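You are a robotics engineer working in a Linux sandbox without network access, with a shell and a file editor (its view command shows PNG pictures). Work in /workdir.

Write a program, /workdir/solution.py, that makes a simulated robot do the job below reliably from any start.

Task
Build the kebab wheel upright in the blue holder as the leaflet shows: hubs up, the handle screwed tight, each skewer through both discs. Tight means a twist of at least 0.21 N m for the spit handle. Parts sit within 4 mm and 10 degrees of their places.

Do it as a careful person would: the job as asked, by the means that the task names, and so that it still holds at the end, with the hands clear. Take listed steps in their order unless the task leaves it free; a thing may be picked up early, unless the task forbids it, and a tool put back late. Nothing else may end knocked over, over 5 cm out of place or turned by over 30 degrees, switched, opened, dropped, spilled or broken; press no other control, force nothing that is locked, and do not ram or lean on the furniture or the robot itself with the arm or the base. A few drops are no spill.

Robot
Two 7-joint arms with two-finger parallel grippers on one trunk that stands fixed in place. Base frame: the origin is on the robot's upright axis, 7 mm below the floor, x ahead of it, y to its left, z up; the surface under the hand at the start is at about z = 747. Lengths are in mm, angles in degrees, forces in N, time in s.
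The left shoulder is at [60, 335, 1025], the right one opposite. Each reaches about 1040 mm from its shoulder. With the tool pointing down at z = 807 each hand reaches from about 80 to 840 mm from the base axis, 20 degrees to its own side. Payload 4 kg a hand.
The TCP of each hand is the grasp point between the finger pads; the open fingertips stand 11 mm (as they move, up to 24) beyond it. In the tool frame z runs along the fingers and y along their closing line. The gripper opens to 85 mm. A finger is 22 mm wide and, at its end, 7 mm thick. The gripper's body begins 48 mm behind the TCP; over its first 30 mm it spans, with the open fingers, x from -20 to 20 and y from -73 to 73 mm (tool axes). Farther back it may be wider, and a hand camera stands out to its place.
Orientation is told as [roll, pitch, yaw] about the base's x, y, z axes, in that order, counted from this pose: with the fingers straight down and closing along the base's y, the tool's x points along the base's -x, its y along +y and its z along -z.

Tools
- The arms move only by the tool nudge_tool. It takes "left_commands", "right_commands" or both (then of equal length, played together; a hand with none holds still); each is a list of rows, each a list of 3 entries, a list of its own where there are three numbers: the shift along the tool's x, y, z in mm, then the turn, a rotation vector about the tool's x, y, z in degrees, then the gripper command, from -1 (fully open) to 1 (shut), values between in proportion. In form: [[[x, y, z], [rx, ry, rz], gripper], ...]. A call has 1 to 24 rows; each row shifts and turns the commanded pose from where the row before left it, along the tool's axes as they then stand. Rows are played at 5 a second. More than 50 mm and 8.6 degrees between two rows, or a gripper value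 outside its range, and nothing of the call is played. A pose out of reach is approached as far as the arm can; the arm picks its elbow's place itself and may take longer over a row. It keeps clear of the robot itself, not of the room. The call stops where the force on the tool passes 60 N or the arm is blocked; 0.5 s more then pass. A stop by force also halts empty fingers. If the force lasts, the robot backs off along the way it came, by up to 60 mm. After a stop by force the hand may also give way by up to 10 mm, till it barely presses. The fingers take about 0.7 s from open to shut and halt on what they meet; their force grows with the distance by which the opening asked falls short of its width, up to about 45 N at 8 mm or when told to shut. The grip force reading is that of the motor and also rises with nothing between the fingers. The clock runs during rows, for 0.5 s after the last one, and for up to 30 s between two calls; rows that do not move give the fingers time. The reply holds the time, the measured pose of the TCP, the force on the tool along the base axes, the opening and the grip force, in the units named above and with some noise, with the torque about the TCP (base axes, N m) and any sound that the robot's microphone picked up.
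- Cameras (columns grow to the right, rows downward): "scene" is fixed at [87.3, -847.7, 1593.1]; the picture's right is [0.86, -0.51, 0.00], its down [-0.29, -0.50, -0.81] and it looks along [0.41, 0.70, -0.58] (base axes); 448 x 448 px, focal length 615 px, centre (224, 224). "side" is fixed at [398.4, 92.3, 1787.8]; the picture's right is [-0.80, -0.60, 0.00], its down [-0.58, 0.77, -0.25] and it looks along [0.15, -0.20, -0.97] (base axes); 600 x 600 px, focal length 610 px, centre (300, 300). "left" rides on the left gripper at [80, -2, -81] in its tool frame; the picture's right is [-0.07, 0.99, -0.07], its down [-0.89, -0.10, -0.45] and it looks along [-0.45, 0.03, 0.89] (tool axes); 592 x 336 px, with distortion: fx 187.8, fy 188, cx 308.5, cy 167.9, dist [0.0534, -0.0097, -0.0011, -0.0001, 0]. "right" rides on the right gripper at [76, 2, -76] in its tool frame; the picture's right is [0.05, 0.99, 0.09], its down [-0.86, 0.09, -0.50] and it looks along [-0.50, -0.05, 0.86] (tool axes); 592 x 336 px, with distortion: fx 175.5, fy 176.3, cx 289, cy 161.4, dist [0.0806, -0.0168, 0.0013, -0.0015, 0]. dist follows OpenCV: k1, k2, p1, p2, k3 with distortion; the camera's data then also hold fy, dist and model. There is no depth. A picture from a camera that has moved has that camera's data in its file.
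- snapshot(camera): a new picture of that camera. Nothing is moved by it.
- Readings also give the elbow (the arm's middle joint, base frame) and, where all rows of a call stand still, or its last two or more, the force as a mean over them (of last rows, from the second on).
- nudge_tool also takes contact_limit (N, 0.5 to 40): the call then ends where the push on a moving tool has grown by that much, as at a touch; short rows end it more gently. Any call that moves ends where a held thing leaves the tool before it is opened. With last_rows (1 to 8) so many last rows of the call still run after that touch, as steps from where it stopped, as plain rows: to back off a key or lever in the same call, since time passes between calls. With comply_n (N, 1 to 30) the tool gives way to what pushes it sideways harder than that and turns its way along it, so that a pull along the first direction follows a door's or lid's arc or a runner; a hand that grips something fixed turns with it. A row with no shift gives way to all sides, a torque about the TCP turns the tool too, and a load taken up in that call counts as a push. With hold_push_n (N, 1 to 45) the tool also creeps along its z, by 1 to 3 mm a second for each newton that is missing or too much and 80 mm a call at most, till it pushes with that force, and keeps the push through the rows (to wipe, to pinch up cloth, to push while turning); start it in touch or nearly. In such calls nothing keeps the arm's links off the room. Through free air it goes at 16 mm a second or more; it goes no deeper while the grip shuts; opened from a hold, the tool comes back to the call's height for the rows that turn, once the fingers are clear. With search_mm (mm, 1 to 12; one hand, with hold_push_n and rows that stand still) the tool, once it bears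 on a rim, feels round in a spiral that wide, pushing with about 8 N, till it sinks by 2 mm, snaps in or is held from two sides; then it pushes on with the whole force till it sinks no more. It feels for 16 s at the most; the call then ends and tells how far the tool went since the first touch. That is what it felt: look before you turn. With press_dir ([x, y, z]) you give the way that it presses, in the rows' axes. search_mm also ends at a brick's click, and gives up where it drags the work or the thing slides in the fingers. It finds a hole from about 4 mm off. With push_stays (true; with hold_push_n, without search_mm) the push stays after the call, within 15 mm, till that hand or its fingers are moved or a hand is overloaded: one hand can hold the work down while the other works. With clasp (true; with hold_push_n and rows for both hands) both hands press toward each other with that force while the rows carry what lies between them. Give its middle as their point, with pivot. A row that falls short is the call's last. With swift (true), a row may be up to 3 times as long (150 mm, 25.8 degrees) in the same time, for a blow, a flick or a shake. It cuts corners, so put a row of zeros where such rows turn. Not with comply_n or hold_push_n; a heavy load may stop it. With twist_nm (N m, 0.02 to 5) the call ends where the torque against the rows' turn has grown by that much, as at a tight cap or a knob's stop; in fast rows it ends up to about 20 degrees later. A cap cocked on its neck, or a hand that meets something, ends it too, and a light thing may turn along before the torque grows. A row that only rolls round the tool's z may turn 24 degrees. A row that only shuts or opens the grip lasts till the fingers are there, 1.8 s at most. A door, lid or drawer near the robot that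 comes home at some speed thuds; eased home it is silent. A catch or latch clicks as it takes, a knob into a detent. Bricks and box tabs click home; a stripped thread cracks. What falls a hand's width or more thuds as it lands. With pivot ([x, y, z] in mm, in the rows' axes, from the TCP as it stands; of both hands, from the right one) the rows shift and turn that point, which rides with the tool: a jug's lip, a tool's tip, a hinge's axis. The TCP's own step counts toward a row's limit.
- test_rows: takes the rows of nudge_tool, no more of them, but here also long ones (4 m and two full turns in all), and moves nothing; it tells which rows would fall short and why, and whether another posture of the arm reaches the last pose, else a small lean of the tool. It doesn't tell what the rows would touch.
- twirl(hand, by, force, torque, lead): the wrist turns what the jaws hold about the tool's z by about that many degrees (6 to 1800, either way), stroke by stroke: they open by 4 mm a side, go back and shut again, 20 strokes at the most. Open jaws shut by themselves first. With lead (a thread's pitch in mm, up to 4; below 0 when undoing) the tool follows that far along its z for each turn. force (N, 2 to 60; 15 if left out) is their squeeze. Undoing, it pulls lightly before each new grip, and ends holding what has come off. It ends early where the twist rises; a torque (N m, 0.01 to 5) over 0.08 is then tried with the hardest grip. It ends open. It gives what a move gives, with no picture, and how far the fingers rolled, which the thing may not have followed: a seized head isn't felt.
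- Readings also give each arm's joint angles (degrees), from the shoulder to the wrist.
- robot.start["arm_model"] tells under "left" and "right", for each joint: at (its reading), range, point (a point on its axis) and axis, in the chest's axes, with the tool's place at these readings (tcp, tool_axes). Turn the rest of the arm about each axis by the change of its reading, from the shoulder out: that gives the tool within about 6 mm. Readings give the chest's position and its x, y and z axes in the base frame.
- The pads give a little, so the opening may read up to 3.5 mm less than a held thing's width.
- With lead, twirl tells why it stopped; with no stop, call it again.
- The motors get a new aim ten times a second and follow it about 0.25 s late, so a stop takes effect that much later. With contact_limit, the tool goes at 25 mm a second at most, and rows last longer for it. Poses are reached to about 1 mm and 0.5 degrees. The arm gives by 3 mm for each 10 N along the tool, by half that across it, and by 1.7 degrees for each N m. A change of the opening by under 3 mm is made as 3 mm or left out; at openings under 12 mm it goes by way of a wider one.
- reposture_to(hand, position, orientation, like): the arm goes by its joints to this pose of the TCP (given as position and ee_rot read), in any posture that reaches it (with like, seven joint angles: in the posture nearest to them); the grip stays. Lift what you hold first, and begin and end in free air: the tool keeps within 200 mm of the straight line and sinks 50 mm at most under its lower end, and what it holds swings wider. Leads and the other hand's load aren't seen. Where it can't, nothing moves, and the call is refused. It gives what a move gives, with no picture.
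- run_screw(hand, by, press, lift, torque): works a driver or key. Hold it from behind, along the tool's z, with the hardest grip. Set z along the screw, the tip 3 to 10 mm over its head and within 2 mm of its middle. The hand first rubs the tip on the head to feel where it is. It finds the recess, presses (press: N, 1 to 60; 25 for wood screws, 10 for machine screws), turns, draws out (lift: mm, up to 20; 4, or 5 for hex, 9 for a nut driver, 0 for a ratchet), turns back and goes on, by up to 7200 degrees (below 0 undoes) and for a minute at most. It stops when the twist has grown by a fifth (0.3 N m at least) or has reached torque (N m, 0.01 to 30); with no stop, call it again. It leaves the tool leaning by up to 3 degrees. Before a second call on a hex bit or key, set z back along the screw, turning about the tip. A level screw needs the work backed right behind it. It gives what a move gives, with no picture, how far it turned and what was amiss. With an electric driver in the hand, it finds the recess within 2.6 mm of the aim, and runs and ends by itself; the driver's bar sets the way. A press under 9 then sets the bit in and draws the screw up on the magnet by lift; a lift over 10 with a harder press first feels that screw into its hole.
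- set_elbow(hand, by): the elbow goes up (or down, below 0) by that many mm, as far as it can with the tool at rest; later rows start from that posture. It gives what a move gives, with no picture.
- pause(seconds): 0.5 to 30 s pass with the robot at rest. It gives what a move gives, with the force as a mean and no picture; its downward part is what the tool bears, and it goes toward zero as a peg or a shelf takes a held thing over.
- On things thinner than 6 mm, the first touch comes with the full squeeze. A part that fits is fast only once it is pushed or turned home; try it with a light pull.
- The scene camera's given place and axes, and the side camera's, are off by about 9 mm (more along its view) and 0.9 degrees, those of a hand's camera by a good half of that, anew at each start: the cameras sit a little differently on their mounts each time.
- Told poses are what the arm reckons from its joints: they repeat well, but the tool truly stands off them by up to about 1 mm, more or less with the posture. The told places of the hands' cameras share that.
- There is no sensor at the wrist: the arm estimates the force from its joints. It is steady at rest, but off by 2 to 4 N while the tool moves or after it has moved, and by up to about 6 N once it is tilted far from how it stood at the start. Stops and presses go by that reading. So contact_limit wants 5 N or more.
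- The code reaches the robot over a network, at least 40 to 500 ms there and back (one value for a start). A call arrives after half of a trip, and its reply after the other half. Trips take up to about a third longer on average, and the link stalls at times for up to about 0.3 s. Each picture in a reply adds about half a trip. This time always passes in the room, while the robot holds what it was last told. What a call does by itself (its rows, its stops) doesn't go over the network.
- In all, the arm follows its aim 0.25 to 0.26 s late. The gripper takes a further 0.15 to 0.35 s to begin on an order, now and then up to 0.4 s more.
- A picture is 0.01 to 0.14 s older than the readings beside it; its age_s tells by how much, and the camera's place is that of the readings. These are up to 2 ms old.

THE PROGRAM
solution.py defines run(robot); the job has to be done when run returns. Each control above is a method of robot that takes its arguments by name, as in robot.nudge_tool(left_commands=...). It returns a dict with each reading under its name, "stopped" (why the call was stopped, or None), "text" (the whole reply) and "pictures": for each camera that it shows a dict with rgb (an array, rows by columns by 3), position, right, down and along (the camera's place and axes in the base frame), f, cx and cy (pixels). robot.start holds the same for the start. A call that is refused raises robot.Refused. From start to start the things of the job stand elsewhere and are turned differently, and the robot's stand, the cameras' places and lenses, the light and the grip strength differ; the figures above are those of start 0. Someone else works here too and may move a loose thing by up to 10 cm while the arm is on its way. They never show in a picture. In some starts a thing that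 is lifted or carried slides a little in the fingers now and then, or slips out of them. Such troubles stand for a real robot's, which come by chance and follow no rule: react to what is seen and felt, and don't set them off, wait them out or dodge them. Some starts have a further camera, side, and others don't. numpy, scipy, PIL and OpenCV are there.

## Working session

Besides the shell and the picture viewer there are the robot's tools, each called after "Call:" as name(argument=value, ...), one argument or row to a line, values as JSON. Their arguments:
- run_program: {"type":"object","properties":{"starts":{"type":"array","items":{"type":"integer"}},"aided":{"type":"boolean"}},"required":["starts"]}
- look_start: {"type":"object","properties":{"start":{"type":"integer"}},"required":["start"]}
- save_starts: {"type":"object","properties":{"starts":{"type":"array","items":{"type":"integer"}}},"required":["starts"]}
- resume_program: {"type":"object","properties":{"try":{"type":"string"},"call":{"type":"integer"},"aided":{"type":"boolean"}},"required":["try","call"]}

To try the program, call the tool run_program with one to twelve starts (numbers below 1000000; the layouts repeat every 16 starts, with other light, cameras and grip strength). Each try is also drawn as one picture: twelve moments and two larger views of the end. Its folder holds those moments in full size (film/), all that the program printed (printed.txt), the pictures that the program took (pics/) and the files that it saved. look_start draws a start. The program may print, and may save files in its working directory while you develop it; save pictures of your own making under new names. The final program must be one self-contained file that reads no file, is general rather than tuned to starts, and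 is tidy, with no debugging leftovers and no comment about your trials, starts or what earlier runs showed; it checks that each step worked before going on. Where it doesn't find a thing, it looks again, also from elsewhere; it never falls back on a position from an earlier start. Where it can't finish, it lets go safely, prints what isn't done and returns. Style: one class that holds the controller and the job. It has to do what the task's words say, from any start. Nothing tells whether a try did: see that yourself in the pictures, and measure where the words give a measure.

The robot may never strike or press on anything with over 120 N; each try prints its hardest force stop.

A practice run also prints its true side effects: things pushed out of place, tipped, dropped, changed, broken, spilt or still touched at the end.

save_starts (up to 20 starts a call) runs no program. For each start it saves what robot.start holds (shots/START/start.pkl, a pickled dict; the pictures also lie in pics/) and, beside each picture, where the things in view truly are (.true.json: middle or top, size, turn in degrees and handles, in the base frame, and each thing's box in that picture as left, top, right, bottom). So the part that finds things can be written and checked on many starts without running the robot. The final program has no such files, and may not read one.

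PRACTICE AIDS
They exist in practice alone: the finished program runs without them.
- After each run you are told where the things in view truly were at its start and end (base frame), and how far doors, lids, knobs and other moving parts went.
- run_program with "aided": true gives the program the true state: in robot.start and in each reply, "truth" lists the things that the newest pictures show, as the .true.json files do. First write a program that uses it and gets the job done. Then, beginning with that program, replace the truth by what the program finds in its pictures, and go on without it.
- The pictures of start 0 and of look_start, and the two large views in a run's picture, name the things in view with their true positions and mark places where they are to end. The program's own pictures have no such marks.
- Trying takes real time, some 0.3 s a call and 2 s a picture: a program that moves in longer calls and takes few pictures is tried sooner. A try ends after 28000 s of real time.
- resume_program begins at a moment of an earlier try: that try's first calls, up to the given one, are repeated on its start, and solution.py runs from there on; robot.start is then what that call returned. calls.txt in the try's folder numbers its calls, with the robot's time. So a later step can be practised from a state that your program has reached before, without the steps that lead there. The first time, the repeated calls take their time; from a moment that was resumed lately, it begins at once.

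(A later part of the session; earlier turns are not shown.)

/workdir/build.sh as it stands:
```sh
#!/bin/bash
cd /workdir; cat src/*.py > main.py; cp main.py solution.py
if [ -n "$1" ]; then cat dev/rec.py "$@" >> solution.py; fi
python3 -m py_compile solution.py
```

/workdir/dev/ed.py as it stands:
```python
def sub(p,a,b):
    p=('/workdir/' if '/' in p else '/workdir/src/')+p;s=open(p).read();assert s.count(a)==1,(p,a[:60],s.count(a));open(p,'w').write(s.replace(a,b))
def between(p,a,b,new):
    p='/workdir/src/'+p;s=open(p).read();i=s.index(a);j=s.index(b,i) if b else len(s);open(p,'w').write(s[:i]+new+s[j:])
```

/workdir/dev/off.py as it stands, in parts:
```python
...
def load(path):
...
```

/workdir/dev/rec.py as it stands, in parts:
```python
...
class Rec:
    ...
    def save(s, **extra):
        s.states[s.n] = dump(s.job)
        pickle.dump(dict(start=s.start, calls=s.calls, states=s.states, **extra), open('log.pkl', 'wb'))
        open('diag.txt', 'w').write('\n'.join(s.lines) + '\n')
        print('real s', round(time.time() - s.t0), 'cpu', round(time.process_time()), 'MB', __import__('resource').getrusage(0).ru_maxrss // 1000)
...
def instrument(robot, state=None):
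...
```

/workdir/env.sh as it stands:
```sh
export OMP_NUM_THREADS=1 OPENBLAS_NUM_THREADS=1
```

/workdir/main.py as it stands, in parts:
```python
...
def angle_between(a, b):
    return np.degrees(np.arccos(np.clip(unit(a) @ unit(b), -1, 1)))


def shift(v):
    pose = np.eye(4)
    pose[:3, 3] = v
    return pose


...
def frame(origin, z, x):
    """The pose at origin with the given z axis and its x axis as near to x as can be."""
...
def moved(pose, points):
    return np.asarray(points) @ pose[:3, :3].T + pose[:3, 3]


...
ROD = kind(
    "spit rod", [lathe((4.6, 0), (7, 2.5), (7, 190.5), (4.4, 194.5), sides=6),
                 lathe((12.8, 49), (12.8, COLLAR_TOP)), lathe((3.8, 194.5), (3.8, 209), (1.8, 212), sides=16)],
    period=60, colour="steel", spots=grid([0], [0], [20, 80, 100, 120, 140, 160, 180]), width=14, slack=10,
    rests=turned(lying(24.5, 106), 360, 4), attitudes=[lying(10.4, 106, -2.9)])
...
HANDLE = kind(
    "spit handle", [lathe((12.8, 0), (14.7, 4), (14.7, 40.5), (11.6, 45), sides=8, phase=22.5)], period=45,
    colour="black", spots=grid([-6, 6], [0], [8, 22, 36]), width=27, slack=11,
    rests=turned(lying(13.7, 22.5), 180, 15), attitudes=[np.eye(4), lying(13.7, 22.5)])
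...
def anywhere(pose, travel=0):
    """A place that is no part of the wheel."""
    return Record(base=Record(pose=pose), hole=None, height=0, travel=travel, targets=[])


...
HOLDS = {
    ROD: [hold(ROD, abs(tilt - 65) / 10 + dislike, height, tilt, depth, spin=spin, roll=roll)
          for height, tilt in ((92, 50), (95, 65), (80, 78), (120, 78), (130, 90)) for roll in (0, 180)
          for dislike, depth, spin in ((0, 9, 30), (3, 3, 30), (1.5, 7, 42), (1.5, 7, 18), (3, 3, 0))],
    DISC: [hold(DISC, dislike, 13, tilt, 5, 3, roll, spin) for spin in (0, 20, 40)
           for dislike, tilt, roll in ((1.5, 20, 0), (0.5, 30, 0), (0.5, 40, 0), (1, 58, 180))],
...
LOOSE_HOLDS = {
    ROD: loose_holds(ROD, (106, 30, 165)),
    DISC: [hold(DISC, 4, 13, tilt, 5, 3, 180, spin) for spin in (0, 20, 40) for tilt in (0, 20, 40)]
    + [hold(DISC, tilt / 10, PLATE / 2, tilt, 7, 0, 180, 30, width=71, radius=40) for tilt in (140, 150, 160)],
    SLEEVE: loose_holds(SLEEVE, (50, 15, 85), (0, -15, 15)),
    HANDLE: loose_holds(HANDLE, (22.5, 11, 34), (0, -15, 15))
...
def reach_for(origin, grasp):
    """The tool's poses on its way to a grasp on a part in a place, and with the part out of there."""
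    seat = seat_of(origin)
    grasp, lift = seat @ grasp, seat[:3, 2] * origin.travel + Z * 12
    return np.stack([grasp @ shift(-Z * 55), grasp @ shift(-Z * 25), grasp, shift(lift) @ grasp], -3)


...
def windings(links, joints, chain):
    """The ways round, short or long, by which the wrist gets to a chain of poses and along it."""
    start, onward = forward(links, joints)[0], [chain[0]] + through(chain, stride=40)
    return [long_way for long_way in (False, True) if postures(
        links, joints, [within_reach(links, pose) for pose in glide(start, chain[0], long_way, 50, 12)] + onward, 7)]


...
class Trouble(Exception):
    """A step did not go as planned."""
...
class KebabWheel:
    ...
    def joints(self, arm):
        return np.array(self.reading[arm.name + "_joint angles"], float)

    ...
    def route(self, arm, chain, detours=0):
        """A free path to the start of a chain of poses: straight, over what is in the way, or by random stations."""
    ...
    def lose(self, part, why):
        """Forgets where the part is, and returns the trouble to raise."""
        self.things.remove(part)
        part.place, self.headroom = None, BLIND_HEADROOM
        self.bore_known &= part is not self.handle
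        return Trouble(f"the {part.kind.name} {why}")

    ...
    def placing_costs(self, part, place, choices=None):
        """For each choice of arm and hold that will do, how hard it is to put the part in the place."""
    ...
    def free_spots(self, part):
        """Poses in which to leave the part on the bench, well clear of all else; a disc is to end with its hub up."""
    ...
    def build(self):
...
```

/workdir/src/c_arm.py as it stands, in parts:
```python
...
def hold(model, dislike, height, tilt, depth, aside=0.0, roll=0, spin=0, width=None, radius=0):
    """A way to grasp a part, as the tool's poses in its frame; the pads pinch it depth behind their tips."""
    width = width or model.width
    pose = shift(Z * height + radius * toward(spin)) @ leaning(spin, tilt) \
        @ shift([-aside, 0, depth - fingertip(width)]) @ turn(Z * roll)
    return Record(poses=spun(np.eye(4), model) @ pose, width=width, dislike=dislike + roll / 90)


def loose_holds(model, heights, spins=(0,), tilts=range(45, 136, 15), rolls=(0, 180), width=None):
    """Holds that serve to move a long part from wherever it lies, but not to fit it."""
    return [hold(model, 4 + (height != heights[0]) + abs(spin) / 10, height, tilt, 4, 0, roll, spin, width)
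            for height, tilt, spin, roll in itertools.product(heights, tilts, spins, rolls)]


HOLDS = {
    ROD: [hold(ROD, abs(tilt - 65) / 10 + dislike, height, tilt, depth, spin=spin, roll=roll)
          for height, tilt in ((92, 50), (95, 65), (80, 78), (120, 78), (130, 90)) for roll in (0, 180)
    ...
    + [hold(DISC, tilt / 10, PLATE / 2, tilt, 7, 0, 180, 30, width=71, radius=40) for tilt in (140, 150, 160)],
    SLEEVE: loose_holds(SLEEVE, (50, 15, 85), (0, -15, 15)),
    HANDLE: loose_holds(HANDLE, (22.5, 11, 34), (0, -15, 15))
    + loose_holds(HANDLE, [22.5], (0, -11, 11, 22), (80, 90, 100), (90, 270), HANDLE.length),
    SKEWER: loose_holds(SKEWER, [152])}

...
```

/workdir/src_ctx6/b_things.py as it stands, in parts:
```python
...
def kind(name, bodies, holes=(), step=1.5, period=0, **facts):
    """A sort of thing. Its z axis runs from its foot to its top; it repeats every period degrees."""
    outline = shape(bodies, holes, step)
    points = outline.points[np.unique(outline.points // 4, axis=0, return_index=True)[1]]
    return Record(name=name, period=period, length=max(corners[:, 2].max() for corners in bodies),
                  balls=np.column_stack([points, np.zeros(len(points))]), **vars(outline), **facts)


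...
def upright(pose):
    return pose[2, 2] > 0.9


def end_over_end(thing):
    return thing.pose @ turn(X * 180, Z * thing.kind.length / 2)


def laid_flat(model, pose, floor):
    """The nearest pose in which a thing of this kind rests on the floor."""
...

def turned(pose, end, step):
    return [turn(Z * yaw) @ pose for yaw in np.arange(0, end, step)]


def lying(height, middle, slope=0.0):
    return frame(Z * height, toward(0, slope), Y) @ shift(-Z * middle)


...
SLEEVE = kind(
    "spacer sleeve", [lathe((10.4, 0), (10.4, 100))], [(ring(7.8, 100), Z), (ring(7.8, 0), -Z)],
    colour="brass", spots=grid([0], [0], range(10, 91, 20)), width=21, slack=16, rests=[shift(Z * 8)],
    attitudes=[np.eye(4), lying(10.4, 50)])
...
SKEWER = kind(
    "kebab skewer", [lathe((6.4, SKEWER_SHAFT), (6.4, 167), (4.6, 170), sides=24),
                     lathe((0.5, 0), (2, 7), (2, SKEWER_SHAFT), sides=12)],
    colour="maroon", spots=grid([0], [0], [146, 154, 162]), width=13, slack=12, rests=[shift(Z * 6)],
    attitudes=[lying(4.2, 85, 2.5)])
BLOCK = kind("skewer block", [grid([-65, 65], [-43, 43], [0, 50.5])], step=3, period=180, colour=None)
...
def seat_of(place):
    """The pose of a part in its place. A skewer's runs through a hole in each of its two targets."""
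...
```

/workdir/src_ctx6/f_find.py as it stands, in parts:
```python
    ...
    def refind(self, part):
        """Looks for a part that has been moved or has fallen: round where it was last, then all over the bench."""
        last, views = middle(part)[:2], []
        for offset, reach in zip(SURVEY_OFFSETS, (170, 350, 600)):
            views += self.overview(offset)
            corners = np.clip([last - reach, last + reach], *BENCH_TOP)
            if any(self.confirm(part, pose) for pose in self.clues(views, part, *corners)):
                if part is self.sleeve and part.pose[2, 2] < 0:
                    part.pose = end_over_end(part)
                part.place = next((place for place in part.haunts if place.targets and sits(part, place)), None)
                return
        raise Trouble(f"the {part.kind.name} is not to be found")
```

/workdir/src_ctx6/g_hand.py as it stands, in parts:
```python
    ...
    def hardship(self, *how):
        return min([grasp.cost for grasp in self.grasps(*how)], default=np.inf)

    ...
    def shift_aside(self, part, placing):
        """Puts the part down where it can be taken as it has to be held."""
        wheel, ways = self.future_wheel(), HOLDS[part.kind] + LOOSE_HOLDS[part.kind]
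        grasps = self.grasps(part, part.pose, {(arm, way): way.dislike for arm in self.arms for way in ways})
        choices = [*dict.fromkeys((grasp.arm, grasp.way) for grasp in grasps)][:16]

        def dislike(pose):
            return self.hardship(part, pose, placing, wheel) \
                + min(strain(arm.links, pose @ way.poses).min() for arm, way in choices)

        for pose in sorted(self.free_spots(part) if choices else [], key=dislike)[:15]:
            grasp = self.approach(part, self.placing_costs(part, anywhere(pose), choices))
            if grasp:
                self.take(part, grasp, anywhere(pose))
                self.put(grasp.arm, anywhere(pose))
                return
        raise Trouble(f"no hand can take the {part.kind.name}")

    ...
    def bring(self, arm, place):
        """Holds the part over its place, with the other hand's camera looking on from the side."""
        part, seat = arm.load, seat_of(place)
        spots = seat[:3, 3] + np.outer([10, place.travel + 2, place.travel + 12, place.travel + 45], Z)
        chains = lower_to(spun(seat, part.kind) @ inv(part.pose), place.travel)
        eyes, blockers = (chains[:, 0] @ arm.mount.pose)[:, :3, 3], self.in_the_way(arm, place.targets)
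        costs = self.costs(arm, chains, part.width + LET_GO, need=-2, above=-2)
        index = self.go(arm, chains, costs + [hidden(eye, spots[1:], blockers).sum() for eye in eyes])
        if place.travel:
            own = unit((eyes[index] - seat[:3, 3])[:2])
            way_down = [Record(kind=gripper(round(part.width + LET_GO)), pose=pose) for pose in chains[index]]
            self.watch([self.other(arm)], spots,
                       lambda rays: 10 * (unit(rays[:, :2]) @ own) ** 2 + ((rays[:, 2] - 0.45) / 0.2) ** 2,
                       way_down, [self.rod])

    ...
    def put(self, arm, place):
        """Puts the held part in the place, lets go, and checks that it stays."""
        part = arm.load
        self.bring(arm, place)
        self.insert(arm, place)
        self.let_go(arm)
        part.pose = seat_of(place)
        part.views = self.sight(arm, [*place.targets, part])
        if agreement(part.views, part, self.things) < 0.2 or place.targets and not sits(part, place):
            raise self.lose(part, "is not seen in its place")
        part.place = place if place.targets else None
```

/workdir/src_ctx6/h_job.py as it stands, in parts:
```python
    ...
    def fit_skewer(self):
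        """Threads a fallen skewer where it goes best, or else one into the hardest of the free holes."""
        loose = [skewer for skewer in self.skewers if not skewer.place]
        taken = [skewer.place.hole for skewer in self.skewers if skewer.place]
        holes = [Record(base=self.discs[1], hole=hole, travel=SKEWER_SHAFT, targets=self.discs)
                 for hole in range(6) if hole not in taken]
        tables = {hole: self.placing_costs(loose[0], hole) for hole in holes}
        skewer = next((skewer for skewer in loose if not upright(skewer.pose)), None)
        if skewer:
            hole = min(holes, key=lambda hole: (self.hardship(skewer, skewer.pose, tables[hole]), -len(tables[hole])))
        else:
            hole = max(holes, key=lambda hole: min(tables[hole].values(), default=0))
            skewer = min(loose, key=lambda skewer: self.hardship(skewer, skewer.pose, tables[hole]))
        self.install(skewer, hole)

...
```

View /workdir/view/a.png

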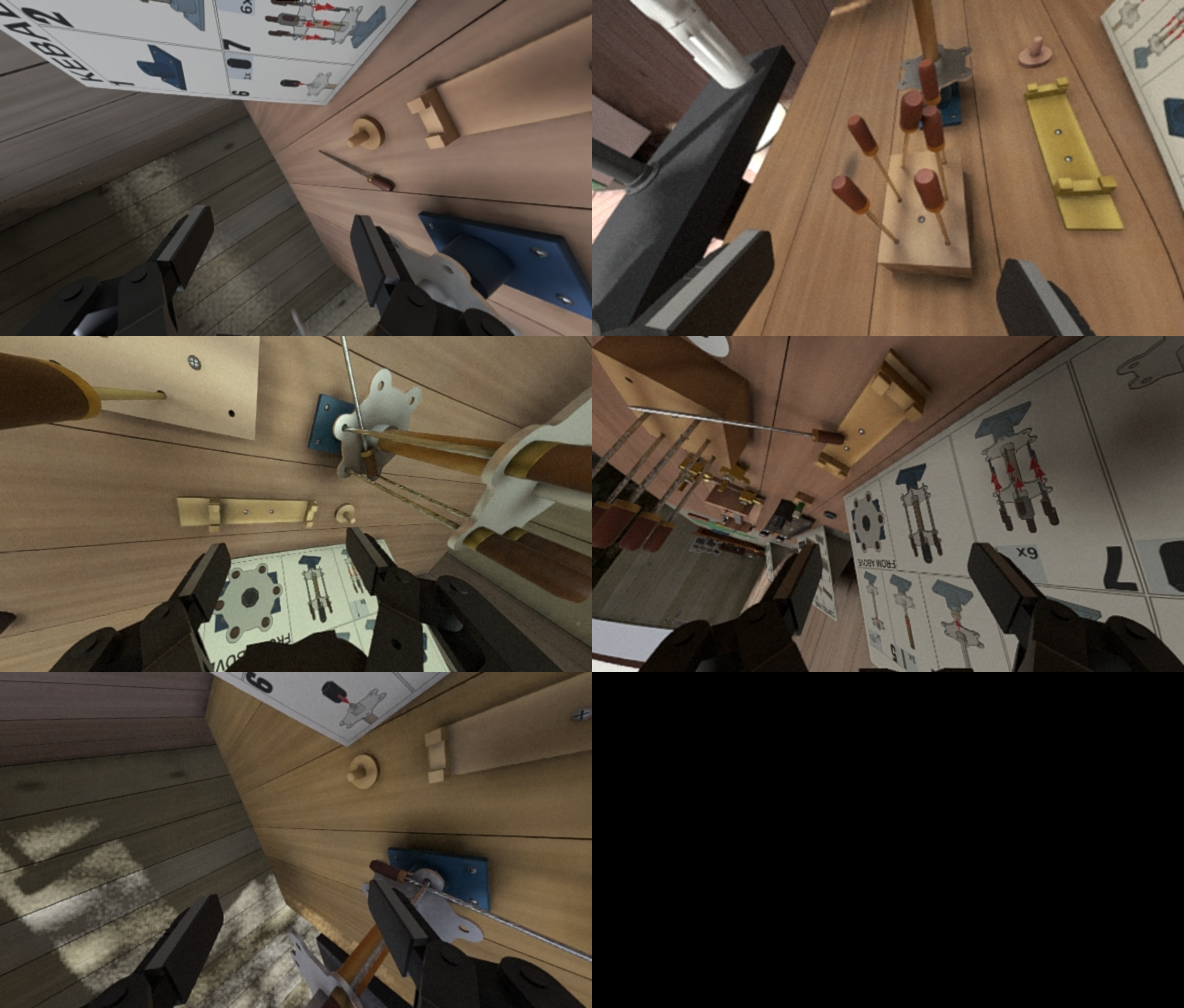

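```bash
cd /workdir; . ./env.sh; cat > /tmp/e.py <<'E'
exec(open('/workdir/dev/ed.py').read())
sub('b_things.py','''def turned(pose, end, step):''','''def squared(part, floor):
    """The part's pose, kept out of the floor. Of the poses that look alike, the one that suits a grasp from above."""
    pose = end_over_end(part) if part.kind is SLEEVE and part.pose[2, 2] < 0 else part.pose
    if not part.kind.period and not upright(pose):
        pose = frame(pose[:3, 3], pose[:3, 2], Z)
    return shift(Z * max(floor - moved(pose, part.kind.points)[:, 2].min(), 0)) @ pose


def turned(pose, end, step):''')
sub('b_things.py','attitudes=[lying(4.2, 85, 2.5)])','attitudes=[lying(6.4, 85)])')
sub('f_find.py','''                if part is self.sleeve and part.pose[2, 2] < 0:
                    part.pose = end_over_end(part)
''','''                part.pose = squared(part, self.bench)
''')
sub('c_arm.py','SKEWER: loose_holds(SKEWER, [152])}','SKEWER: loose_holds(SKEWER, (152, 164, 142)) + loose_holds(SKEWER, (115, 90, 65, 40, 20), width=4, dislike=12)}')
sub('c_arm.py','rolls=(0, 180), width=None):','rolls=(0, 180), width=None, dislike=4):')
sub('c_arm.py','hold(model, 4 + (height','hold(model, dislike + (height')
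sub('h_job.py','''        if skewer:
''','''        if skewer and self.setbacks < 4:
''')
E
python3 /tmp/e.py; ./build.sh; python3 dev/t17.py 025_start2,025_start7,025_start10,025_start11; cat dev/state.py dev/h_step.py; cat dev/fake.py
```

```text
025_start2 432 tip [157. 211.   1.] top [68. 66.  6.] bench 0.5 holder [681. -19. 745.]
   left reach 869 +bench 0 +gap 532 gap+bench 0 all 0 best [ 0.1 -1.1 -3.1]
   right reach 460 +bench 0 +gap 70 gap+bench 0 all 0 best [ 3.1  1.7 -7.4]
025_start7 546 tip [ -84. -106.   64.] top [39. 11. 81.] bench 0.6 holder [593.  58. 743.]
   left reach 870 +bench 769 +gap 125 gap+bench 141 all 108 best [ 8.4 25.1 29.8]
   right reach 862 +bench 730 +gap 168 gap+bench 146 all 128 best [18.6 25.1 36.8]
025_start10 389 tip [ -14. -145.   73.] top [ 138. -103.    9.] bench 0.3 holder [636.  95. 748.]
   left reach 627 +bench 259 +gap 2 gap+bench 49 all 2 best [ 0.7  8.2 11. ]
   right reach 646 +bench 295 +gap 5 gap+bench 49 all 5 best [ 1.6  7.8 13.5]
025_start11 387 tip [   5. -134.   58.] top [51. 28. 81.] bench 0.2 holder [605.  70. 737.]
   left reach 885 +bench 729 +gap 35 gap+bench 79 all 25 best [ 3.4 18.3 37.6]
   right reach 753 +bench 652 +gap 31 gap+bench 79 all 24 best [ 4.  18.3 37.6]
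import pickle,sys,zlib,base64
S=pickle.load(open(f'/workdir/runs/{sys.argv[1]}/log.pkl','rb'))['states']
open('/workdir/dev/h_state.py','w').write('STATE = %r\n'%base64.b64encode(zlib.compress(S[int(sys.argv[2])])))
def run(robot):
    rec, job = instrument(robot, STATE)
    todo = job.to_do; job.setbacks = 0
    n = len(todo())
    job.to_do = lambda: {} if len(todo()) < n else todo()
    try: job.build()
    except Exception: print(traceback.format_exc()[-600:])
    finally: rec.save()
"""kinematic stand-in for the robot with perfect sight, to check planning code offline"""
import pickle, sys
sys.path.insert(0,'/workdir')
import solution
from solution import *
solution.fit=lambda *a,**k:None
solution.snap=lambda *a,**k:[]
solution.tint=lambda *a,**k:0.7
solution.hits=lambda *a,**k:np.full(100,0.6)
solution.bore_shade=lambda v,h,t:float(h.pose[:3,2]@h.true_z>0)
class Fake:
    class Refused(Exception): pass
    def __init__(s,k,flip=1):
        s.start=pickle.load(open(f'/workdir/shots/{k}/start.pkl','rb'));s.r=dict(s.start);s.rec,s.job=instrument(s);s.rows=0;j=s.job
        W=pickle.load(open('/workdir/dev/worlds16.pkl','rb'))[k];K={m.name:m for m in (HOLDER,ROD,DISC,SLEEVE,HANDLE,SKEWER,BLOCK,CRADLE,PEG,LEAFLET,CLUTTER)}
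        j.things=[Record(kind=K[n],pose=p,hand=None,views=[],place=None,haunts=[]) for n,p in W];of=lambda m:[t for t in j.things if t.kind is m]
        j.holder,=of(HOLDER);j.rod,=of(ROD);j.sleeve,=of(SLEEVE);j.handle,=of(HANDLE);j.discs=sorted(of(DISC),key=lambda d:norm(middle(d)-middle(j.holder)));j.skewers=of(SKEWER);j.bench=j.holder.pose[2,3];j.parts=[j.rod,j.discs[0],j.sleeve,j.discs[1],j.handle,*j.skewers];j.handle.true_z=j.handle.pose[:3,2]*flip
    def snapshot(s,camera):
        arm=s.job.arms[camera=='right'];c=s.job.tool(arm)@arm.told_mount
        return dict(pictures={camera:dict(s.start['pictures'][camera],position=c[:3,3],right=c[:3,0],along=c[:3,2])},stopped=None,text='')
    def put(s,arm,pose,q):
        s.r=dict(s.r);s.r[arm.name+'_position']=pose[:3,3].tolist();s.r[arm.name+'_ee_rot']=Rotation.from_matrix((pose@turn(-Y*180))[:3,:3]).as_euler('xyz',degrees=True).tolist();s.r[arm.name+'_joint angles']=list(q)
    def reposture_to(s,hand,like,**k):
        arm=s.job.arms[hand=='right'];s.job.reading=s.r;pose=s.job.tool(arm);s.rec.say('ELBOW',s.job.joints(arm))
        s.put(arm,pose,postures(arm.links,np.array(like,float),[pose]*1,-50)[-1]);return s.r
    def nudge_tool(s,**kw):
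        s.r=dict(s.r,stopped=None,text='')
        if 'twist_nm' in kw and s.job.handle.pose[2,3]<s.job.bench+206.5: s.r['stopped']='twist';s.tight=1;return s.r
        for arm in s.job.arms:
            rows=kw.get(arm.name+'_commands')
            if not rows: continue
            assert 1<=len(rows)<=24;s.job.reading=s.r;pose=s.job.tool(arm);q=s.job.joints(arm);s.r['t']+=0.8+0.2*len(rows)
            for d,r,g in rows:
                assert norm(d)<=50 and (norm(r)<=8.6 or norm(r[:2])+norm(d)==0 and norm(r)<=24) and -1<=g<=1,(d,r,g)
                p=pose@shift(d)@turn(r)
                if 'contact_limit' in kw and arm.load:
                    L=p@arm.load.pose;j=s.job;n=arm.load.kind.name
                    z=j.bench+{'spit rod':10,'skewer disc':68 if j.sleeve.pose[2,3]<j.bench+20 else 187,'spacer sleeve':87,'spit handle':214,'kebab skewer':54.5}[n]
                    if norm(L[:2,3]-j.holder.pose[:2,3])>55: z=j.bench+L[2,3]-moved(L,arm.load.kind.points)[:,2].min()
                    if L[2,3]<z: p=shift(Z*(z-L[2,3]))@p;s.r['stopped']='touch'
                qq=postures(arm.links,q,[p],0);s.rows+=1
                if not qq: s.r['text']='out of reach';break
                pose,q=p,qq[0]
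                if s.r['stopped']: break
            s.put(arm,pose,q);w=round((1-g)/2*85,1)
            if g>0.9: w=arm.load.width if arm.load else 45 if s.r[arm.name+'_gripper_width']==56 else 71 if s.r[arm.name+'_gripper_width']==85 else min([t for t in s.job.things if hasattr(t.kind,'width') and not t.hand and (not t.place or t is s.job.handle)],key=lambda t:norm(moved(t.pose,t.kind.points)-moved(pose,Z*18),axis=1).min()).kind.width
            s.r[arm.name+'_gripper_width']=w;s.r[arm.name+'_wrist_torque']=[0,0,.4*(g>0.9)*hasattr(s,'tight')]
        return s.r
```

```bash
cd /workdir; . ./env.sh; for s in 2 7 10 11; do grep "> refind kebab" runs/025_start$s/diag.txt; done
cat > dev/state.py <<'E'
"""state.py run:call ..."""
import pickle,sys,zlib,base64
out={}
for a in sys.argv[1:]:
    run,n=a.split(':');log=pickle.load(open(f'/workdir/runs/{run}/log.pkl','rb'));n=int(n)
    r=next(c[2] for c in log['calls'][:n][::-1] if 'left_position' in c[2])
    out[tuple(r['left_position']+r['right_position'])]=base64.b64encode(zlib.compress(log['states'][n]))
open('/workdir/dev/h_state.py','w').write('STATES = %r\n'%out)
E
cat > dev/h_step.py <<'E'
def run(robot):
    here = np.r_[robot.start['left_position'], robot.start['right_position']]
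    rec, job = instrument(robot, STATES[min(STATES, key=lambda k: norm(here - k))])
    todo = job.to_do; job.setbacks = 0
    lost = [p for p in job.parts if p not in job.things]
    first = next(iter(todo()))
    job.to_do = lambda: {} if (all(p.place for p in lost) if lost else first not in todo()) else todo()
    try: job.build()
    except Exception: print(traceback.format_exc()[-600:])
    finally: rec.save()
E
python3 dev/state.py $(for s in 2 7 10 11; do echo 025_start$s:$(grep "> refind kebab" runs/025_start$s/diag.txt | awk '{print $1}'); done); ./build.sh dev/h_state.py dev/h_step.py
```

```text
 402   911 > refind kebab skewer
 516  1409 > refind kebab skewer
 359   884 > refind kebab skewer
 356   899 > refind kebab skewer
```

Call:
resume_program(
  try="025_start2",
  call=402,
  aided=true,
)

```text
start 2: the program ran to its end; ended at 1455 s after 182 calls; force stops 0; side effects: none; picture: runs/026_start2/film.png
truly, at the start (base frame, mm): spit rod middle [814.0, -134.0, 768.0], turned -4.0 degrees; skewer disc middle [554.0, 80.0, 753.0], turned -164.0 degrees; skewer disc middle [687.0, 265.0, 753.0], turned -51.0 degrees; spacer sleeve middle [830.0, 36.0, 801.0], turned -94.0 degrees; kebab skewer middle [633.0, -166.0, 834.0], turned -93.0 degrees; kebab skewer middle [683.0, -169.0, 834.0], turned -93.0 degrees; kebab skewer middle [631.0, -211.0, 834.0], turned -93.0 degrees; kebab skewer middle [680.0, -214.0, 834.0], turned -93.0 degrees; kebab skewer middle [628.0, -258.0, 834.0], turned -93.0 degrees; kebab skewer middle [678.0, -261.0, 834.0], turned -94.0 degrees; spit handle middle [586.0, -105.0, 757.0], turned 166.0 degrees; gas valve middle [626.0, -394.0, 775.0], turned -65.0 degrees
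truly, at the end (base frame, mm): spit rod middle [681.0, -20.0, 859.0], turned 26.0 degrees; skewer disc middle [681.0, -20.0, 821.0], turned -154.0 degrees; skewer disc middle [682.0, -20.0, 940.0], turned -155.0 degrees; spacer sleeve middle [682.0, -20.0, 880.0], turned -112.0 degrees; kebab skewer middle [795.0, 119.0, 748.0], turned -32.0 degrees; kebab skewer middle [639.0, -41.0, 882.0], turned -91.0 degrees; kebab skewer middle [723.0, 1.0, 882.0], turned -104.0 degrees; kebab skewer middle [686.0, 26.0, 882.0], turned 165.0 degrees; kebab skewer middle [719.0, -47.0, 882.0], turned -89.0 degrees; kebab skewer middle [678.0, -66.0, 882.0], turned -135.0 degrees; spit handle middle [681.0, -20.0, 972.0], turned 66.0 degrees; gas valve middle [626.0, -394.0, 775.0], turned -65.0 degrees; gas valve middle [621.0, -516.0, 775.0], turned -102.0 degrees; gas valve middle [702.0, -518.0, 775.0], turned -103.0 degrees; gas valve middle [749.0, -392.0, 775.0], turned -41.0 degrees; igniter module middle [757.0, -481.0, 780.0], turned -97.0 degrees
Setback: no hand can take the kebab skewer
Setback: no hand can take the kebab skewer
Setback: no hand can take the kebab skewer
Setback: no hand can take the kebab skewer
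Setback: no hand can take the kebab skewer
Setback: no hand can take the kebab skewer
Setback: no hand can take the kebab skewer
Setback: no hand can take the kebab skewer
Setback: no hand can take the kebab skewer
Setback: no hand can take the kebab skewer
Setback: no hand can take the kebab skewer
Setback: no hand can take the kebab skewer
Setback: no hand can take the kebab skewer
Setback: no hand can take the kebab skewer
Setback: no hand can take the kebab skewer
Setback: no hand can take the kebab skewer
Setback: no hand can take the kebab skewer
Setback: no hand can take the kebab skewer
Setback: no hand can take the kebab skewer
Setback: no hand can take the kebab skewer
Setback: no hand can take the kebab skewer
Setback: no hand can take the kebab skewer
Setback: no hand can take the kebab skewer
Setback: no hand can take the kebab skewer
Setback: no hand can take the kebab skewer
Setback: no hand can take the kebab skewer
Setback: no hand can take the kebab skewer
Setback: no hand can take the kebab skewer
Setback: no hand can take the kebab skewer
Not done: thread 1 of the skewers; check the wheel
real s 631 cpu 174 MB 247
```

Call:
resume_program(
  try="025_start7",
  call=516,
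  aided=true,
)

```text
start 7: the program ran to its end; ended at 2392 s after 251 calls; force stops 0; side effects: none; picture: runs/027_start7/film.png
truly, at the start (base frame, mm): spit rod middle [739.0, -39.0, 768.0], turned 4.0 degrees; skewer disc middle [501.0, 184.0, 753.0], turned -124.0 degrees; skewer disc middle [711.0, 283.0, 753.0], turned 69.0 degrees; spacer sleeve middle [732.0, 132.0, 801.0], turned -86.0 degrees; kebab skewer middle [563.0, -94.0, 834.0], turned -86.0 degrees; kebab skewer middle [613.0, -90.0, 834.0], turned -86.0 degrees; kebab skewer middle [567.0, -139.0, 834.0], turned -86.0 degrees; kebab skewer middle [617.0, -135.0, 834.0], turned -86.0 degrees; kebab skewer middle [570.0, -186.0, 834.0], turned -86.0 degrees; kebab skewer middle [620.0, -182.0, 834.0], turned -86.0 degrees; spit handle middle [641.0, 144.0, 757.0], turned -32.0 degrees; gas valve middle [562.0, -375.0, 775.0], turned -87.0 degrees; gas valve middle [656.0, -295.0, 775.0], turned -93.0 degrees; gas valve middle [605.0, -430.0, 775.0], turned -132.0 degrees
truly, at the end (base frame, mm): spit rod middle [592.0, 58.0, 859.0], turned 32.0 degrees; skewer disc middle [592.0, 58.0, 821.0], turned -88.0 degrees; skewer disc middle [592.0, 58.0, 940.0], turned 33.0 degrees; spacer sleeve middle [593.0, 57.0, 880.0], turned -97.0 degrees; kebab skewer middle [632.0, 81.0, 882.0], turned -120.0 degrees; kebab skewer middle [592.0, 103.0, 882.0], turned -89.0 degrees; kebab skewer middle [569.0, 10.0, 816.0], turned -48.0 degrees; kebab skewer middle [553.0, 32.0, 882.0], turned -1.0 degrees; kebab skewer middle [633.0, 37.0, 882.0], turned -60.0 degrees; kebab skewer middle [594.0, 12.0, 882.0], turned -105.0 degrees; spit handle middle [592.0, 58.0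, 972.0], turned 119.0 degrees; gas valve middle [562.0, -375.0, 775.0], turned -87.0 degrees; gas valve middle [605.0, -430.0, 775.0], turned -132.0 degrees; gas valve middle [656.0, -295.0, 775.0], turned -93.0 degrees; gas valve middle [700.0, -386.0, 775.0], turned -73.0 degrees; igniter cell middle [763.0, -312.0, 773.0], turned -86.0 degrees
Setback: the kebab skewer is no longer where it was
Setback: no hand can take the kebab skewer
Setback: no hand can take the kebab skewer
Setback: no hand can take the kebab skewer
Setback: no hand can take the kebab skewer
Setback: no hand can take the kebab skewer
Setback: no hand can take the kebab skewer
Setback: no hand can take the kebab skewer
Setback: no hand can take the kebab skewer
Setback: no hand can take the kebab skewer
Setback: no hand can take the kebab skewer
Setback: no hand can take the kebab skewer
Setback: no hand can take the kebab skewer
Not done: thread 1 of the skewers; check the wheel
real s 907 cpu 294 MB 582
```

Call:
resume_program(
  try="025_start10",
  call=359,
  aided=true,
)

```text
start 10: the program ran to its end; ended at 1505 s after 176 calls; force stops 0; side effects: none; picture: runs/028_start10/film.png
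truly, at the start (base frame, mm): spit rod middle [784.0, 1.0, 773.0], turned 4.0 degrees; skewer disc middle [647.0, 296.0, 758.0], turned 127.0 degrees; skewer disc middle [514.0, 96.0, 758.0], turned 95.0 degrees; spacer sleeve middle [776.0, 172.0, 806.0], turned -86.0 degrees; kebab skewer middle [608.0, -56.0, 839.0], turned -86.0 degrees; kebab skewer middle [658.0, -52.0, 839.0], turned -86.0 degrees; kebab skewer middle [612.0, -101.0, 839.0], turned -86.0 degrees; kebab skewer middle [662.0, -97.0, 839.0], turned -86.0 degrees; kebab skewer middle [616.0, -148.0, 839.0], turned -86.0 degrees; kebab skewer middle [666.0, -144.0, 839.0], turned -86.0 degrees; spit handle middle [741.0, -185.0, 762.0], turned 46.0 degrees; gas valve middle [620.0, -341.0, 780.0], turned -107.0 degrees; gas valve middle [615.0, -390.0, 780.0], turned -64.0 degrees; gas valve middle [686.0, -262.0, 780.0], turned -130.0 degrees; gas valve middle [723.0, -395.0, 780.0], turned -90.0 degrees
truly, at the end (base frame, mm): spit rod middle [636.0, 96.0, 864.0], turned 33.0 degrees; skewer disc middle [636.0, 96.0, 945.0], turned 153.0 degrees; skewer disc middle [636.0, 96.0, 826.0], turned 94.0 degrees; spacer sleeve middle [637.0, 96.0, 885.0], turned -83.0 degrees; kebab skewer middle [698.0, -29.0, 790.0], turned -77.0 degrees; kebab skewer middle [599.0, 70.0, 887.0], turned -30.0 degrees; kebab skewer middle [676.0, 73.0, 887.0], turned 1.0 degrees; kebab skewer middle [594.0, 117.0, 887.0], turned -120.0 degrees; kebab skewer middle [675.0, 119.0, 887.0], turned -89.0 degrees; kebab skewer middle [639.0, 50.0, 887.0], turned -29.0 degrees; spit handle middle [636.0, 96.0, 977.0], turned -155.0 degrees; gas valve middle [615.0, -390.0, 780.0], turned -64.0 degrees; gas valve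 middle [620.0, -341.0, 780.0], turned -107.0 degrees; gas valve middle [686.0, -262.0, 780.0], turned -130.0 degrees; gas valve middle [723.0, -395.0, 780.0], turned -90.0 degrees; igniter module middle [801.0, -370.0, 785.0], turned -49.0 degrees
Setback: no hand can take the kebab skewer
Setback: no hand can take the kebab skewer
Setback: no hand can take the kebab skewer
Setback: no hand can take the kebab skewer
Setback: no hand can take the kebab skewer
Setback: no hand can take the kebab skewer
Setback: no hand can take the kebab skewer
Setback: no hand can take the kebab skewer
Setback: no hand can take the kebab skewer
Setback: no hand can take the kebab skewer
Setback: no hand can take the kebab skewer
Setback: no hand can take the kebab skewer
Setback: no hand can take the kebab skewer
Setback: no hand can take the kebab skewer
Setback: no hand can take the kebab skewer
Setback: no hand can take the kebab skewer
Setback: no hand can take the kebab skewer
Setback: no hand can take the kebab skewer
Setback: no hand can take the kebab skewer
Setback: no hand can take the kebab skewer
Setback: no hand can take the kebab skewer
Setback: no hand can take the kebab skewer
Setback: no hand can take the kebab skewer
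Setback: no hand can take the kebab skewer
Setback: no hand can take the kebab skewer
Setback: no hand can take the kebab skewer
Setback: no hand can take the kebab skewer
Setback: no hand can take the kebab skewer
Setback: no hand can take the kebab skewer
Not done: thread 1 of the skewers; check the wheel
real s 784 cpu 295 MB 246
```

Call:
resume_program(
  try="025_start11",
  call=356,
  aided=true,
)

```text
start 11: the program ran to its end; ended at 1175 s after 87 calls; force stops 0; side effects: none; picture: runs/029_start11/film.png
truly, at the start (base frame, mm): spit rod middle [754.0, -24.0, 761.0], turned 5.0 degrees; skewer disc middle [521.0, 178.0, 746.0], turned -21.0 degrees; skewer disc middle [599.0, 362.0, 746.0], turned 9.0 degrees; spacer sleeve middle [744.0, 146.0, 795.0], turned -85.0 degrees; kebab skewer middle [579.0, -83.0, 828.0], turned -85.0 degrees; kebab skewer middle [628.0, -78.0, 828.0], turned -85.0 degrees; kebab skewer middle [583.0, -128.0, 828.0], turned -85.0 degrees; kebab skewer middle [633.0, -123.0, 828.0], turned -85.0 degrees; kebab skewer middle [587.0, -175.0, 828.0], turned -85.0 degrees; kebab skewer middle [637.0, -170.0, 828.0], turned -85.0 degrees; spit handle middle [488.0, -21.0, 751.0], turned 172.0 degrees; gas valve middle [552.0, -363.0, 769.0], turned -85.0 degrees
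truly, at the end (base frame, mm): spit rod middle [605.0, 69.0, 853.0], turned 33.0 degrees; skewer disc middle [605.0, 69.0, 814.0], turned 153.0 degrees; skewer disc middle [605.0, 69.0, 933.0], turned -147.0 degrees; spacer sleeve middle [606.0, 69.0, 874.0], turned -127.0 degrees; kebab skewer middle [645.0, 94.0, 876.0], turned -136.0 degrees; kebab skewer middle [628.0, -78.0, 828.0], turned -85.0 degrees; kebab skewer middle [583.0, -128.0, 828.0], turned -85.0 degrees; kebab skewer middle [633.0, -123.0, 828.0], turned -85.0 degrees; kebab skewer middle [647.0, 47.0, 876.0], turned -60.0 degrees; kebab skewer middle [637.0, -170.0, 828.0], turned -85.0 degrees; spit handle middle [605.0, 69.0, 965.0], turned 81.0 degrees; gas valve middle [552.0, -363.0, 769.0], turned -85.0 degrees; gas valve middle [652.0, -424.0, 769.0], turned -107.0 degrees; gas valve middle [681.0, -367.0, 769.0], turned -97.0 degrees; gas valve middle [707.0, -305.0, 769.0], turned -76.0 degrees; igniter module middle [766.0, -359.0, 774.0], turned -76.0 degrees
Setback: the left hand has no free way
The wheel is built; its handle took 0.38 N m.
real s 296 cpu 93 MB 248
```

```bash
cd /workdir; . ./env.sh; ./build.sh; cat >> dev/t17.py <<'E'
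    ways=HOLDS[SKEWER]+LOOSE_HOLDS[SKEWER]
    grasps=job.grasps(part,part.pose,{(arm,way):way.dislike for arm in job.arms for way in ways})
    print('  grasps',len(grasps))
    for g in grasps[:6]:
        g.arm.opening=g.width+12;ch=reach_for(g.origin,g.pose)
        print('    ',g.arm.name,round(g.cost,1),'h',round(moved(g.pose,Z*20)[2]),'phi',round(angle_between(-g.pose[:3,2],Z)),'tilt',round(angle_between(-ch[0][:3,2],Z)),'wind',windings(g.arm.links,job.joints(g.arm),ch),'route',bool(job.route(g.arm,ch)),bool(job.route(g.arm,ch,80)),'spots',sum(bool(job.placing_costs(part,anywhere(p),[(g.arm,g.way)])) for p in job.free_spots(part)))
        g.arm.opening=85
E
python3 dev/t17.py 026_start2,027_start7,028_start10; grep -v "no hand\|shift_aside\|install\|fit_sk" runs/027_start7/diag.txt | head -20 | cut -c1-170
```

```text
026_start2 29 tip [158. 211.   4.] top [66. 68.  8.] bench 0.5 holder [681. -19. 745.]
   left reach 835 +bench 0 +gap 521 gap+bench 5 all 0 best [ 0.   0.4 -2.1]
   right reach 460 +bench 0 +gap 76 gap+bench 5 all 0 best [ 3.4  4.5 -6.4]
  grasps 0
027_start7 213 tip [  38. -535.  125.] top [  82. -651.    9.] bench 0.6 holder [593.  58. 743.]
   left reach 12 +bench 7 +gap 2 gap+bench 801 all 2 best [18.   1.1 57.3]
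   right reach 702 +bench 354 +gap 542 gap+bench 810 all 329 best [ 7.7 26.  30. ]
  grasps 331
     right 4.8 h 152 phi 135 tilt 2 wind [False] route True True spots 0
     right 4.8 h 152 phi 135 tilt 11 wind [False] route True True spots 0
     right 5.0 h 152 phi 135 tilt 21 wind [False] route True True spots 0
     right 5.2 h 152 phi 120 tilt 38 wind [False] route True True spots 0
     right 5.2 h 152 phi 120 tilt 18 wind [False] route True True spots 0
     right 5.3 h 152 phi 120 tilt 27 wind [False] route True True spots 0
028_start10 31 tip [ -14. -146.   72.] top [ 138. -103.    9.] bench 0.3 holder [636.  95. 748.]
   left reach 627 +bench 254 +gap 3 gap+bench 55 all 3 best [ 0.2  8.6 10. ]
   right reach 650 +bench 297 +gap 6 gap+bench 55 all 5 best [ 1.6  7.3 14.5]
  grasps 8
     left 9.6 h 142 phi 120 tilt 16 wind [False] route False False spots 0
     right 10.9 h 142 phi 120 tilt 16 wind [False] route True True spots 0
     right 11.4 h 142 phi 120 tilt 8 wind [False] route False False spots 0
     left 12.9 h 152 phi 120 tilt 16 wind [False] route False False spots 0
     right 14.3 h 142 phi 120 tilt 28 wind [False] route True True spots 0
     right 16.8 h 152 phi 120 tilt 16 wind [False] route True True spots 0
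   1  1411 > refind kebab skewer
  21  1458  weigh 
                0.24 skewer [ 26.6 -85.6 132.8] tilt 119.2 yaw 0.2 ERR [ 25.2 -39.7  -5.7] ttilt 0 tyaw 0 
                0.21 skewer [  60. -245.    7.] tilt 90.0 yaw 0.3 ERR [ 35.6 -52.1 -83.6] ttilt 1 tyaw 0 
                0.14 skewer [  40.3 -230.8    7. ] tilt 90.0 yaw -0.2 ERR [ 16.  -37.9 -83.6] ttilt 1 tyaw 0
  21  1458  > confirm kebab skewer
  22  1492   watch right [101. -89. 153.] az -85 tilt 35 cam 175 w 85.0 F [1.2, -0.2, -1.9]
  25  1502   watch left [ 57.  99. 127.] az 71 tilt 38 cam -167 w 85.0 F [0.7, -1.7, -0.6]
  27  1507   weigh 
                0.23 skewer [  0.5 -78.1 133.9] tilt 119.5 yaw 0.4 ERR [ -0.9 -32.3  -4.6] ttilt 0 tyaw 0 
                0.08 skewer [ 28.2 -85.2 133.4] tilt 124.0 yaw -0.4 ERR [ 26.8 -39.4  -5.2] ttilt 0 tyaw 0
  27  1507  > confirm kebab skewer
  29  1518   watch right [ 146. -272.  117.] az -122 tilt 16 cam -142 w 85.0 F [0.6, 0.3, 0.0]
  33  1535   watch left [162. -36. 114.] az 117 tilt 28 cam -41 w 85.0 F [0.8, -2.6, -1.1]
  35  1542   weigh 
                0.16 skewer [  60.  -240.5    6.7] tilt 88.0 yaw 0.2 ERR [ 35.6 -47.7 -83.9] ttilt 1 tyaw 0
  35  1542  > confirm kebab skewer
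  37  1553   watch right [ 145. -255.  117.] az -121 tilt 16 cam -142 w 85.0 F [2.1, -0.9, 0.5]
  42  1572   watch left [ 121. -100.  145.] az 89 tilt 48 cam 28 w 85.0 F [0.9, -1.4, -0.3]
  45  1581   weigh 
```

```bash
cd /workdir; . ./env.sh; cat > /tmp/e.py <<'E'
exec(open('/workdir/dev/ed.py').read())
sub('b_things.py','attitudes=[lying(6.4, 85)])','attitudes=[lying(10, 85, 2.5)])')
sub('c_arm.py','SKEWER: loose_holds(SKEWER, (152, 164, 142)) + loose_holds(SKEWER, (115, 90, 65, 40, 20), width=4, dislike=12)}','''SKEWER: loose_holds(SKEWER, (152, 164, 142), (0, -5, 5))
    + loose_holds(SKEWER, (115, 90, 65, 40, 20), width=4, dislike=12)}''')
sub('c_arm.py','(50, 15, 85), (0, -15, 15))','(50, 15, 85), (0, -5, 5))')
sub('g_hand.py','''self.hardship(part, pose, placing, wheel) \\''','''self.hardship(part, laid_flat(part.kind, pose, self.bench), placing, wheel) \\''')
sub('g_hand.py','''        part.pose = seat_of(place)
        part.views''','''        if place.travel:
            part.pose = seat_of(place)
        part.views''')
sub('g_hand.py','''        raise Trouble(f"no hand can take the {part.kind.name}")''','''        if self.setbacks == 5:
            raise self.lose(part, "needs another look")
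        raise Trouble(f"no hand can take the {part.kind.name}")''')
E
python3 /tmp/e.py; ./build.sh;  python3 dev/t17.py 026_start2,028_start10; grep "> fit_skewer" runs/026_start2/diag.txt runs/028_start10/diag.txt -m1
```

```text
026_start2 29 tip [158. 211.   4.] top [66. 68.  8.] bench 0.5 holder [681. -19. 745.]
   left reach 1449 +bench 0 +gap 826 gap+bench 8 all 0 best [ 0.4  0.4 -0.5]
   right reach 820 +bench 0 +gap 105 gap+bench 8 all 0 best [ 3.4  4.5 -6.4]
  grasps 0
028_start10 31 tip [ -14. -146.   72.] top [ 138. -103.    9.] bench 0.3 holder [636.  95. 748.]
   left reach 1063 +bench 320 +gap 6 gap+bench 94 all 6 best [ 0.2  8.6 10. ]
   right reach 1070 +bench 369 +gap 15 gap+bench 94 all 14 best [ 1.4  8.1 12.9]
  grasps 20
     left 9.6 h 142 phi 120 tilt 16 wind [False] route False False spots 24
     left 10.8 h 142 phi 120 tilt 12 wind [False] route False False spots 24
     right 10.9 h 142 phi 120 tilt 16 wind [False] route True True spots 17
     right 11.4 h 142 phi 120 tilt 9 wind [False] route False False spots 18
     right 11.4 h 142 phi 120 tilt 8 wind [False] route False False spots 17
     right 11.5 h 142 phi 120 tilt 12 wind [False] route True True spots 17
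runs/026_start2/diag.txt:  29  1011 > fit_skewer
runs/028_start10/diag.txt:  31  1001 > fit_skewer
```

```bash
cd /workdir; . ./env.sh; cat > /tmp/e.py <<'E'
exec(open('/workdir/dev/ed.py').read())
between('c_arm.py','def loose_holds(','HOLDS = {\n    ROD: [hold','''def loose_holds(model, heights, spins=(0,), tilts=range(45, 136, 15), rolls=(0, 180), dislike=4, depth=4, width=None):
    """Holds that serve to move a long part from wherever it lies, but not to fit it."""
    return [hold(model, dislike + (height != heights[0]) + abs(spin) / 10, height, tilt, depth, 0, roll, spin, width)
            for height, tilt, spin, roll in itertools.product(heights, tilts, spins, rolls)]


''')
sub('c_arm.py','(90, 270), HANDLE.length)','(90, 270), width=HANDLE.length)')
sub('c_arm.py','''SKEWER: loose_holds(SKEWER, (152, 164, 142), (0, -5, 5))
''','''SKEWER: loose_holds(SKEWER, (152, 164, 142)) + loose_holds(SKEWER, (152, 142), (0, -5, 5), [90], depth=2)
''')
E
python3 /tmp/e.py; ./build.sh; grep -n -A8 "^def loose_holds" src/c_arm.py; python3 dev/t17.py 026_start2; python3 dev/state.py 025_start2:402 025_start10:359 025_start7:546;  ./build.sh dev/h_state.py dev/h_step.py
```

```text
68:def loose_holds(model, heights, spins=(0,), tilts=range(45, 136, 15), rolls=(0, 180), dislike=4, depth=4, width=None):
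69-    """Holds that serve to move a long part from wherever it lies, but not to fit it."""
70-    return [hold(model, dislike + (height != heights[0]) + abs(spin) / 10, height, tilt, depth, 0, roll, spin, width)
71-            for height, tilt, spin, roll in itertools.product(heights, tilts, spins, rolls)]
72-
73-
74-HOLDS = {
75-    ROD: [hold(ROD, abs(tilt - 65) / 10 + dislike, height, tilt, depth, spin=spin, roll=roll)
76-          for height, tilt in ((92, 50), (95, 65), (80, 78), (120, 78), (130, 90)) for roll in (0, 180)
026_start2 29 tip [158. 211.   4.] top [66. 68.  8.] bench 0.5 holder [681. -19. 745.]
   left reach 915 +bench 4 +gap 576 gap+bench 14 all 1 best [ 0.5 10.5  1.3]
   right reach 460 +bench 0 +gap 76 gap+bench 14 all 0 best [ 3.4  4.5 -6.4]
  grasps 1
     left 7.9 h 142 phi 90 tilt 10 wind [True] route True True spots 24
```

Call:
resume_program(
  try="025_start2",
  call=402,
  aided=true,
)

```text
start 2: the program ran to its end; ended at 1984 s after 547 calls; force stops 0; side effects: none; picture: runs/030_start2/film.png
truly, at the start (base frame, mm): spit rod middle [814.0, -134.0, 768.0], turned -4.0 degrees; skewer disc middle [554.0, 80.0, 753.0], turned -164.0 degrees; skewer disc middle [687.0, 265.0, 753.0], turned -51.0 degrees; spacer sleeve middle [830.0, 36.0, 801.0], turned -94.0 degrees; kebab skewer middle [633.0, -166.0, 834.0], turned -93.0 degrees; kebab skewer middle [683.0, -169.0, 834.0], turned -93.0 degrees; kebab skewer middle [631.0, -211.0, 834.0], turned -93.0 degrees; kebab skewer middle [680.0, -214.0, 834.0], turned -93.0 degrees; kebab skewer middle [628.0, -258.0, 834.0], turned -93.0 degrees; kebab skewer middle [678.0, -261.0, 834.0], turned -94.0 degrees; spit handle middle [586.0, -105.0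, 757.0], turned 166.0 degrees; gas valve middle [626.0, -394.0, 775.0], turned -65.0 degrees
truly, at the end (base frame, mm): skewer disc middle [681.0, -20.0, 821.0], turned -154.0 degrees; skewer disc middle [681.0, -20.0, 940.0], turned -154.0 degrees; spacer sleeve middle [681.0, -20.0, 880.0], turned -111.0 degrees; kebab skewer middle [644.0, -14.0, 891.0], turned 130.0 degrees; kebab skewer middle [684.0, -169.0, 834.0], turned -63.0 degrees; kebab skewer middle [511.0, 205.0, 748.0], turned 32.0 degrees; kebab skewer middle [680.0, -214.0, 834.0], turned -93.0 degrees; kebab skewer middle [628.0, -258.0, 834.0], turned -93.0 degrees; kebab skewer middle [678.0, -261.0, 834.0], turned -94.0 degrees; spit handle middle [681.0, -20.0, 972.0], turned 67.0 degrees; gas valve middle [626.0, -394.0, 775.0], turned -65.0 degrees; gas valve middle [621.0, -516.0, 775.0], turned -102.0 degrees; gas valve middle [702.0, -518.0, 775.0], turned -103.0 degrees; gas valve middle [749.0, -392.0, 775.0], turned -41.0 degrees; igniter module middle [757.0, -481.0, 780.0], turned -97.0 degrees; igniter cell middle [803.0, -408.0, 773.0], turned -94.0 degrees
Setback: the kebab skewer slipped out of the fingers
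Setback: the kebab skewer doesn't go into its place
Setback: the kebab skewer doesn't go into its place
Setback: the left hand fell short of its way
Setback: the left hand has no free way
Setback: the left hand has no free way
Setback: the left hand has no free way
Setback: the left hand has no free way
Setback: the left hand has no free way
Not done: thread 6 of the skewers; check the wheel
real s 1799 cpu 303 MB 255
```

Call:
resume_program(
  try="025_start10",
  call=359,
  aided=true,
)

```text
start 10: the program ran to its end; ended at 1289 s after 131 calls; force stops 0; side effects: none; picture: runs/031_start10/film.png
truly, at the start (base frame, mm): spit rod middle [784.0, 1.0, 773.0], turned 4.0 degrees; skewer disc middle [647.0, 296.0, 758.0], turned 127.0 degrees; skewer disc middle [514.0, 96.0, 758.0], turned 95.0 degrees; spacer sleeve middle [776.0, 172.0, 806.0], turned -86.0 degrees; kebab skewer middle [608.0, -56.0, 839.0], turned -86.0 degrees; kebab skewer middle [658.0, -52.0, 839.0], turned -86.0 degrees; kebab skewer middle [612.0, -101.0, 839.0], turned -86.0 degrees; kebab skewer middle [662.0, -97.0, 839.0], turned -86.0 degrees; kebab skewer middle [616.0, -148.0, 839.0], turned -86.0 degrees; kebab skewer middle [666.0, -144.0, 839.0], turned -86.0 degrees; spit handle middle [741.0, -185.0, 762.0], turned 46.0 degrees; gas valve middle [620.0, -341.0, 780.0], turned -107.0 degrees; gas valve middle [615.0, -390.0, 780.0], turned -64.0 degrees; gas valve middle [686.0, -262.0, 780.0], turned -130.0 degrees; gas valve middle [723.0, -395.0, 780.0], turned -90.0 degrees
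truly, at the end (base frame, mm): skewer disc middle [636.0, 96.0, 945.0], turned 152.0 degrees; skewer disc middle [636.0, 96.0, 826.0], turned 92.0 degrees; spacer sleeve middle [637.0, 96.0, 885.0], turned -84.0 degrees; kebab skewer middle [597.0, 72.0, 887.0], turned -90.0 degrees; kebab skewer middle [658.0, -52.0, 839.0], turned -86.0 degrees; kebab skewer middle [612.0, -101.0, 839.0], turned -86.0 degrees; kebab skewer middle [662.0, -97.0, 839.0], turned -86.0 degrees; kebab skewer middle [616.0, -148.0, 839.0], turned -86.0 degrees; kebab skewer middle [666.0, -144.0, 839.0], turned -86.0 degrees; spit handle middle [636.0, 96.0, 977.0], turned -157.0 degrees; gas valve middle [615.0, -390.0, 780.0], turned -64.0 degrees; gas valve middle [620.0, -341.0, 780.0], turned -107.0 degrees; gas valve middle [686.0, -262.0, 780.0], turned -130.0 degrees; gas valve middle [723.0, -395.0, 780.0], turned -90.0 degrees; igniter module middle [801.0, -370.0, 785.0], turned -49.0 degrees
Setback: the kebab skewer slipped out of the fingers
The wheel is built; its handle took 0.33 N m.
real s 418 cpu 125 MB 251
```

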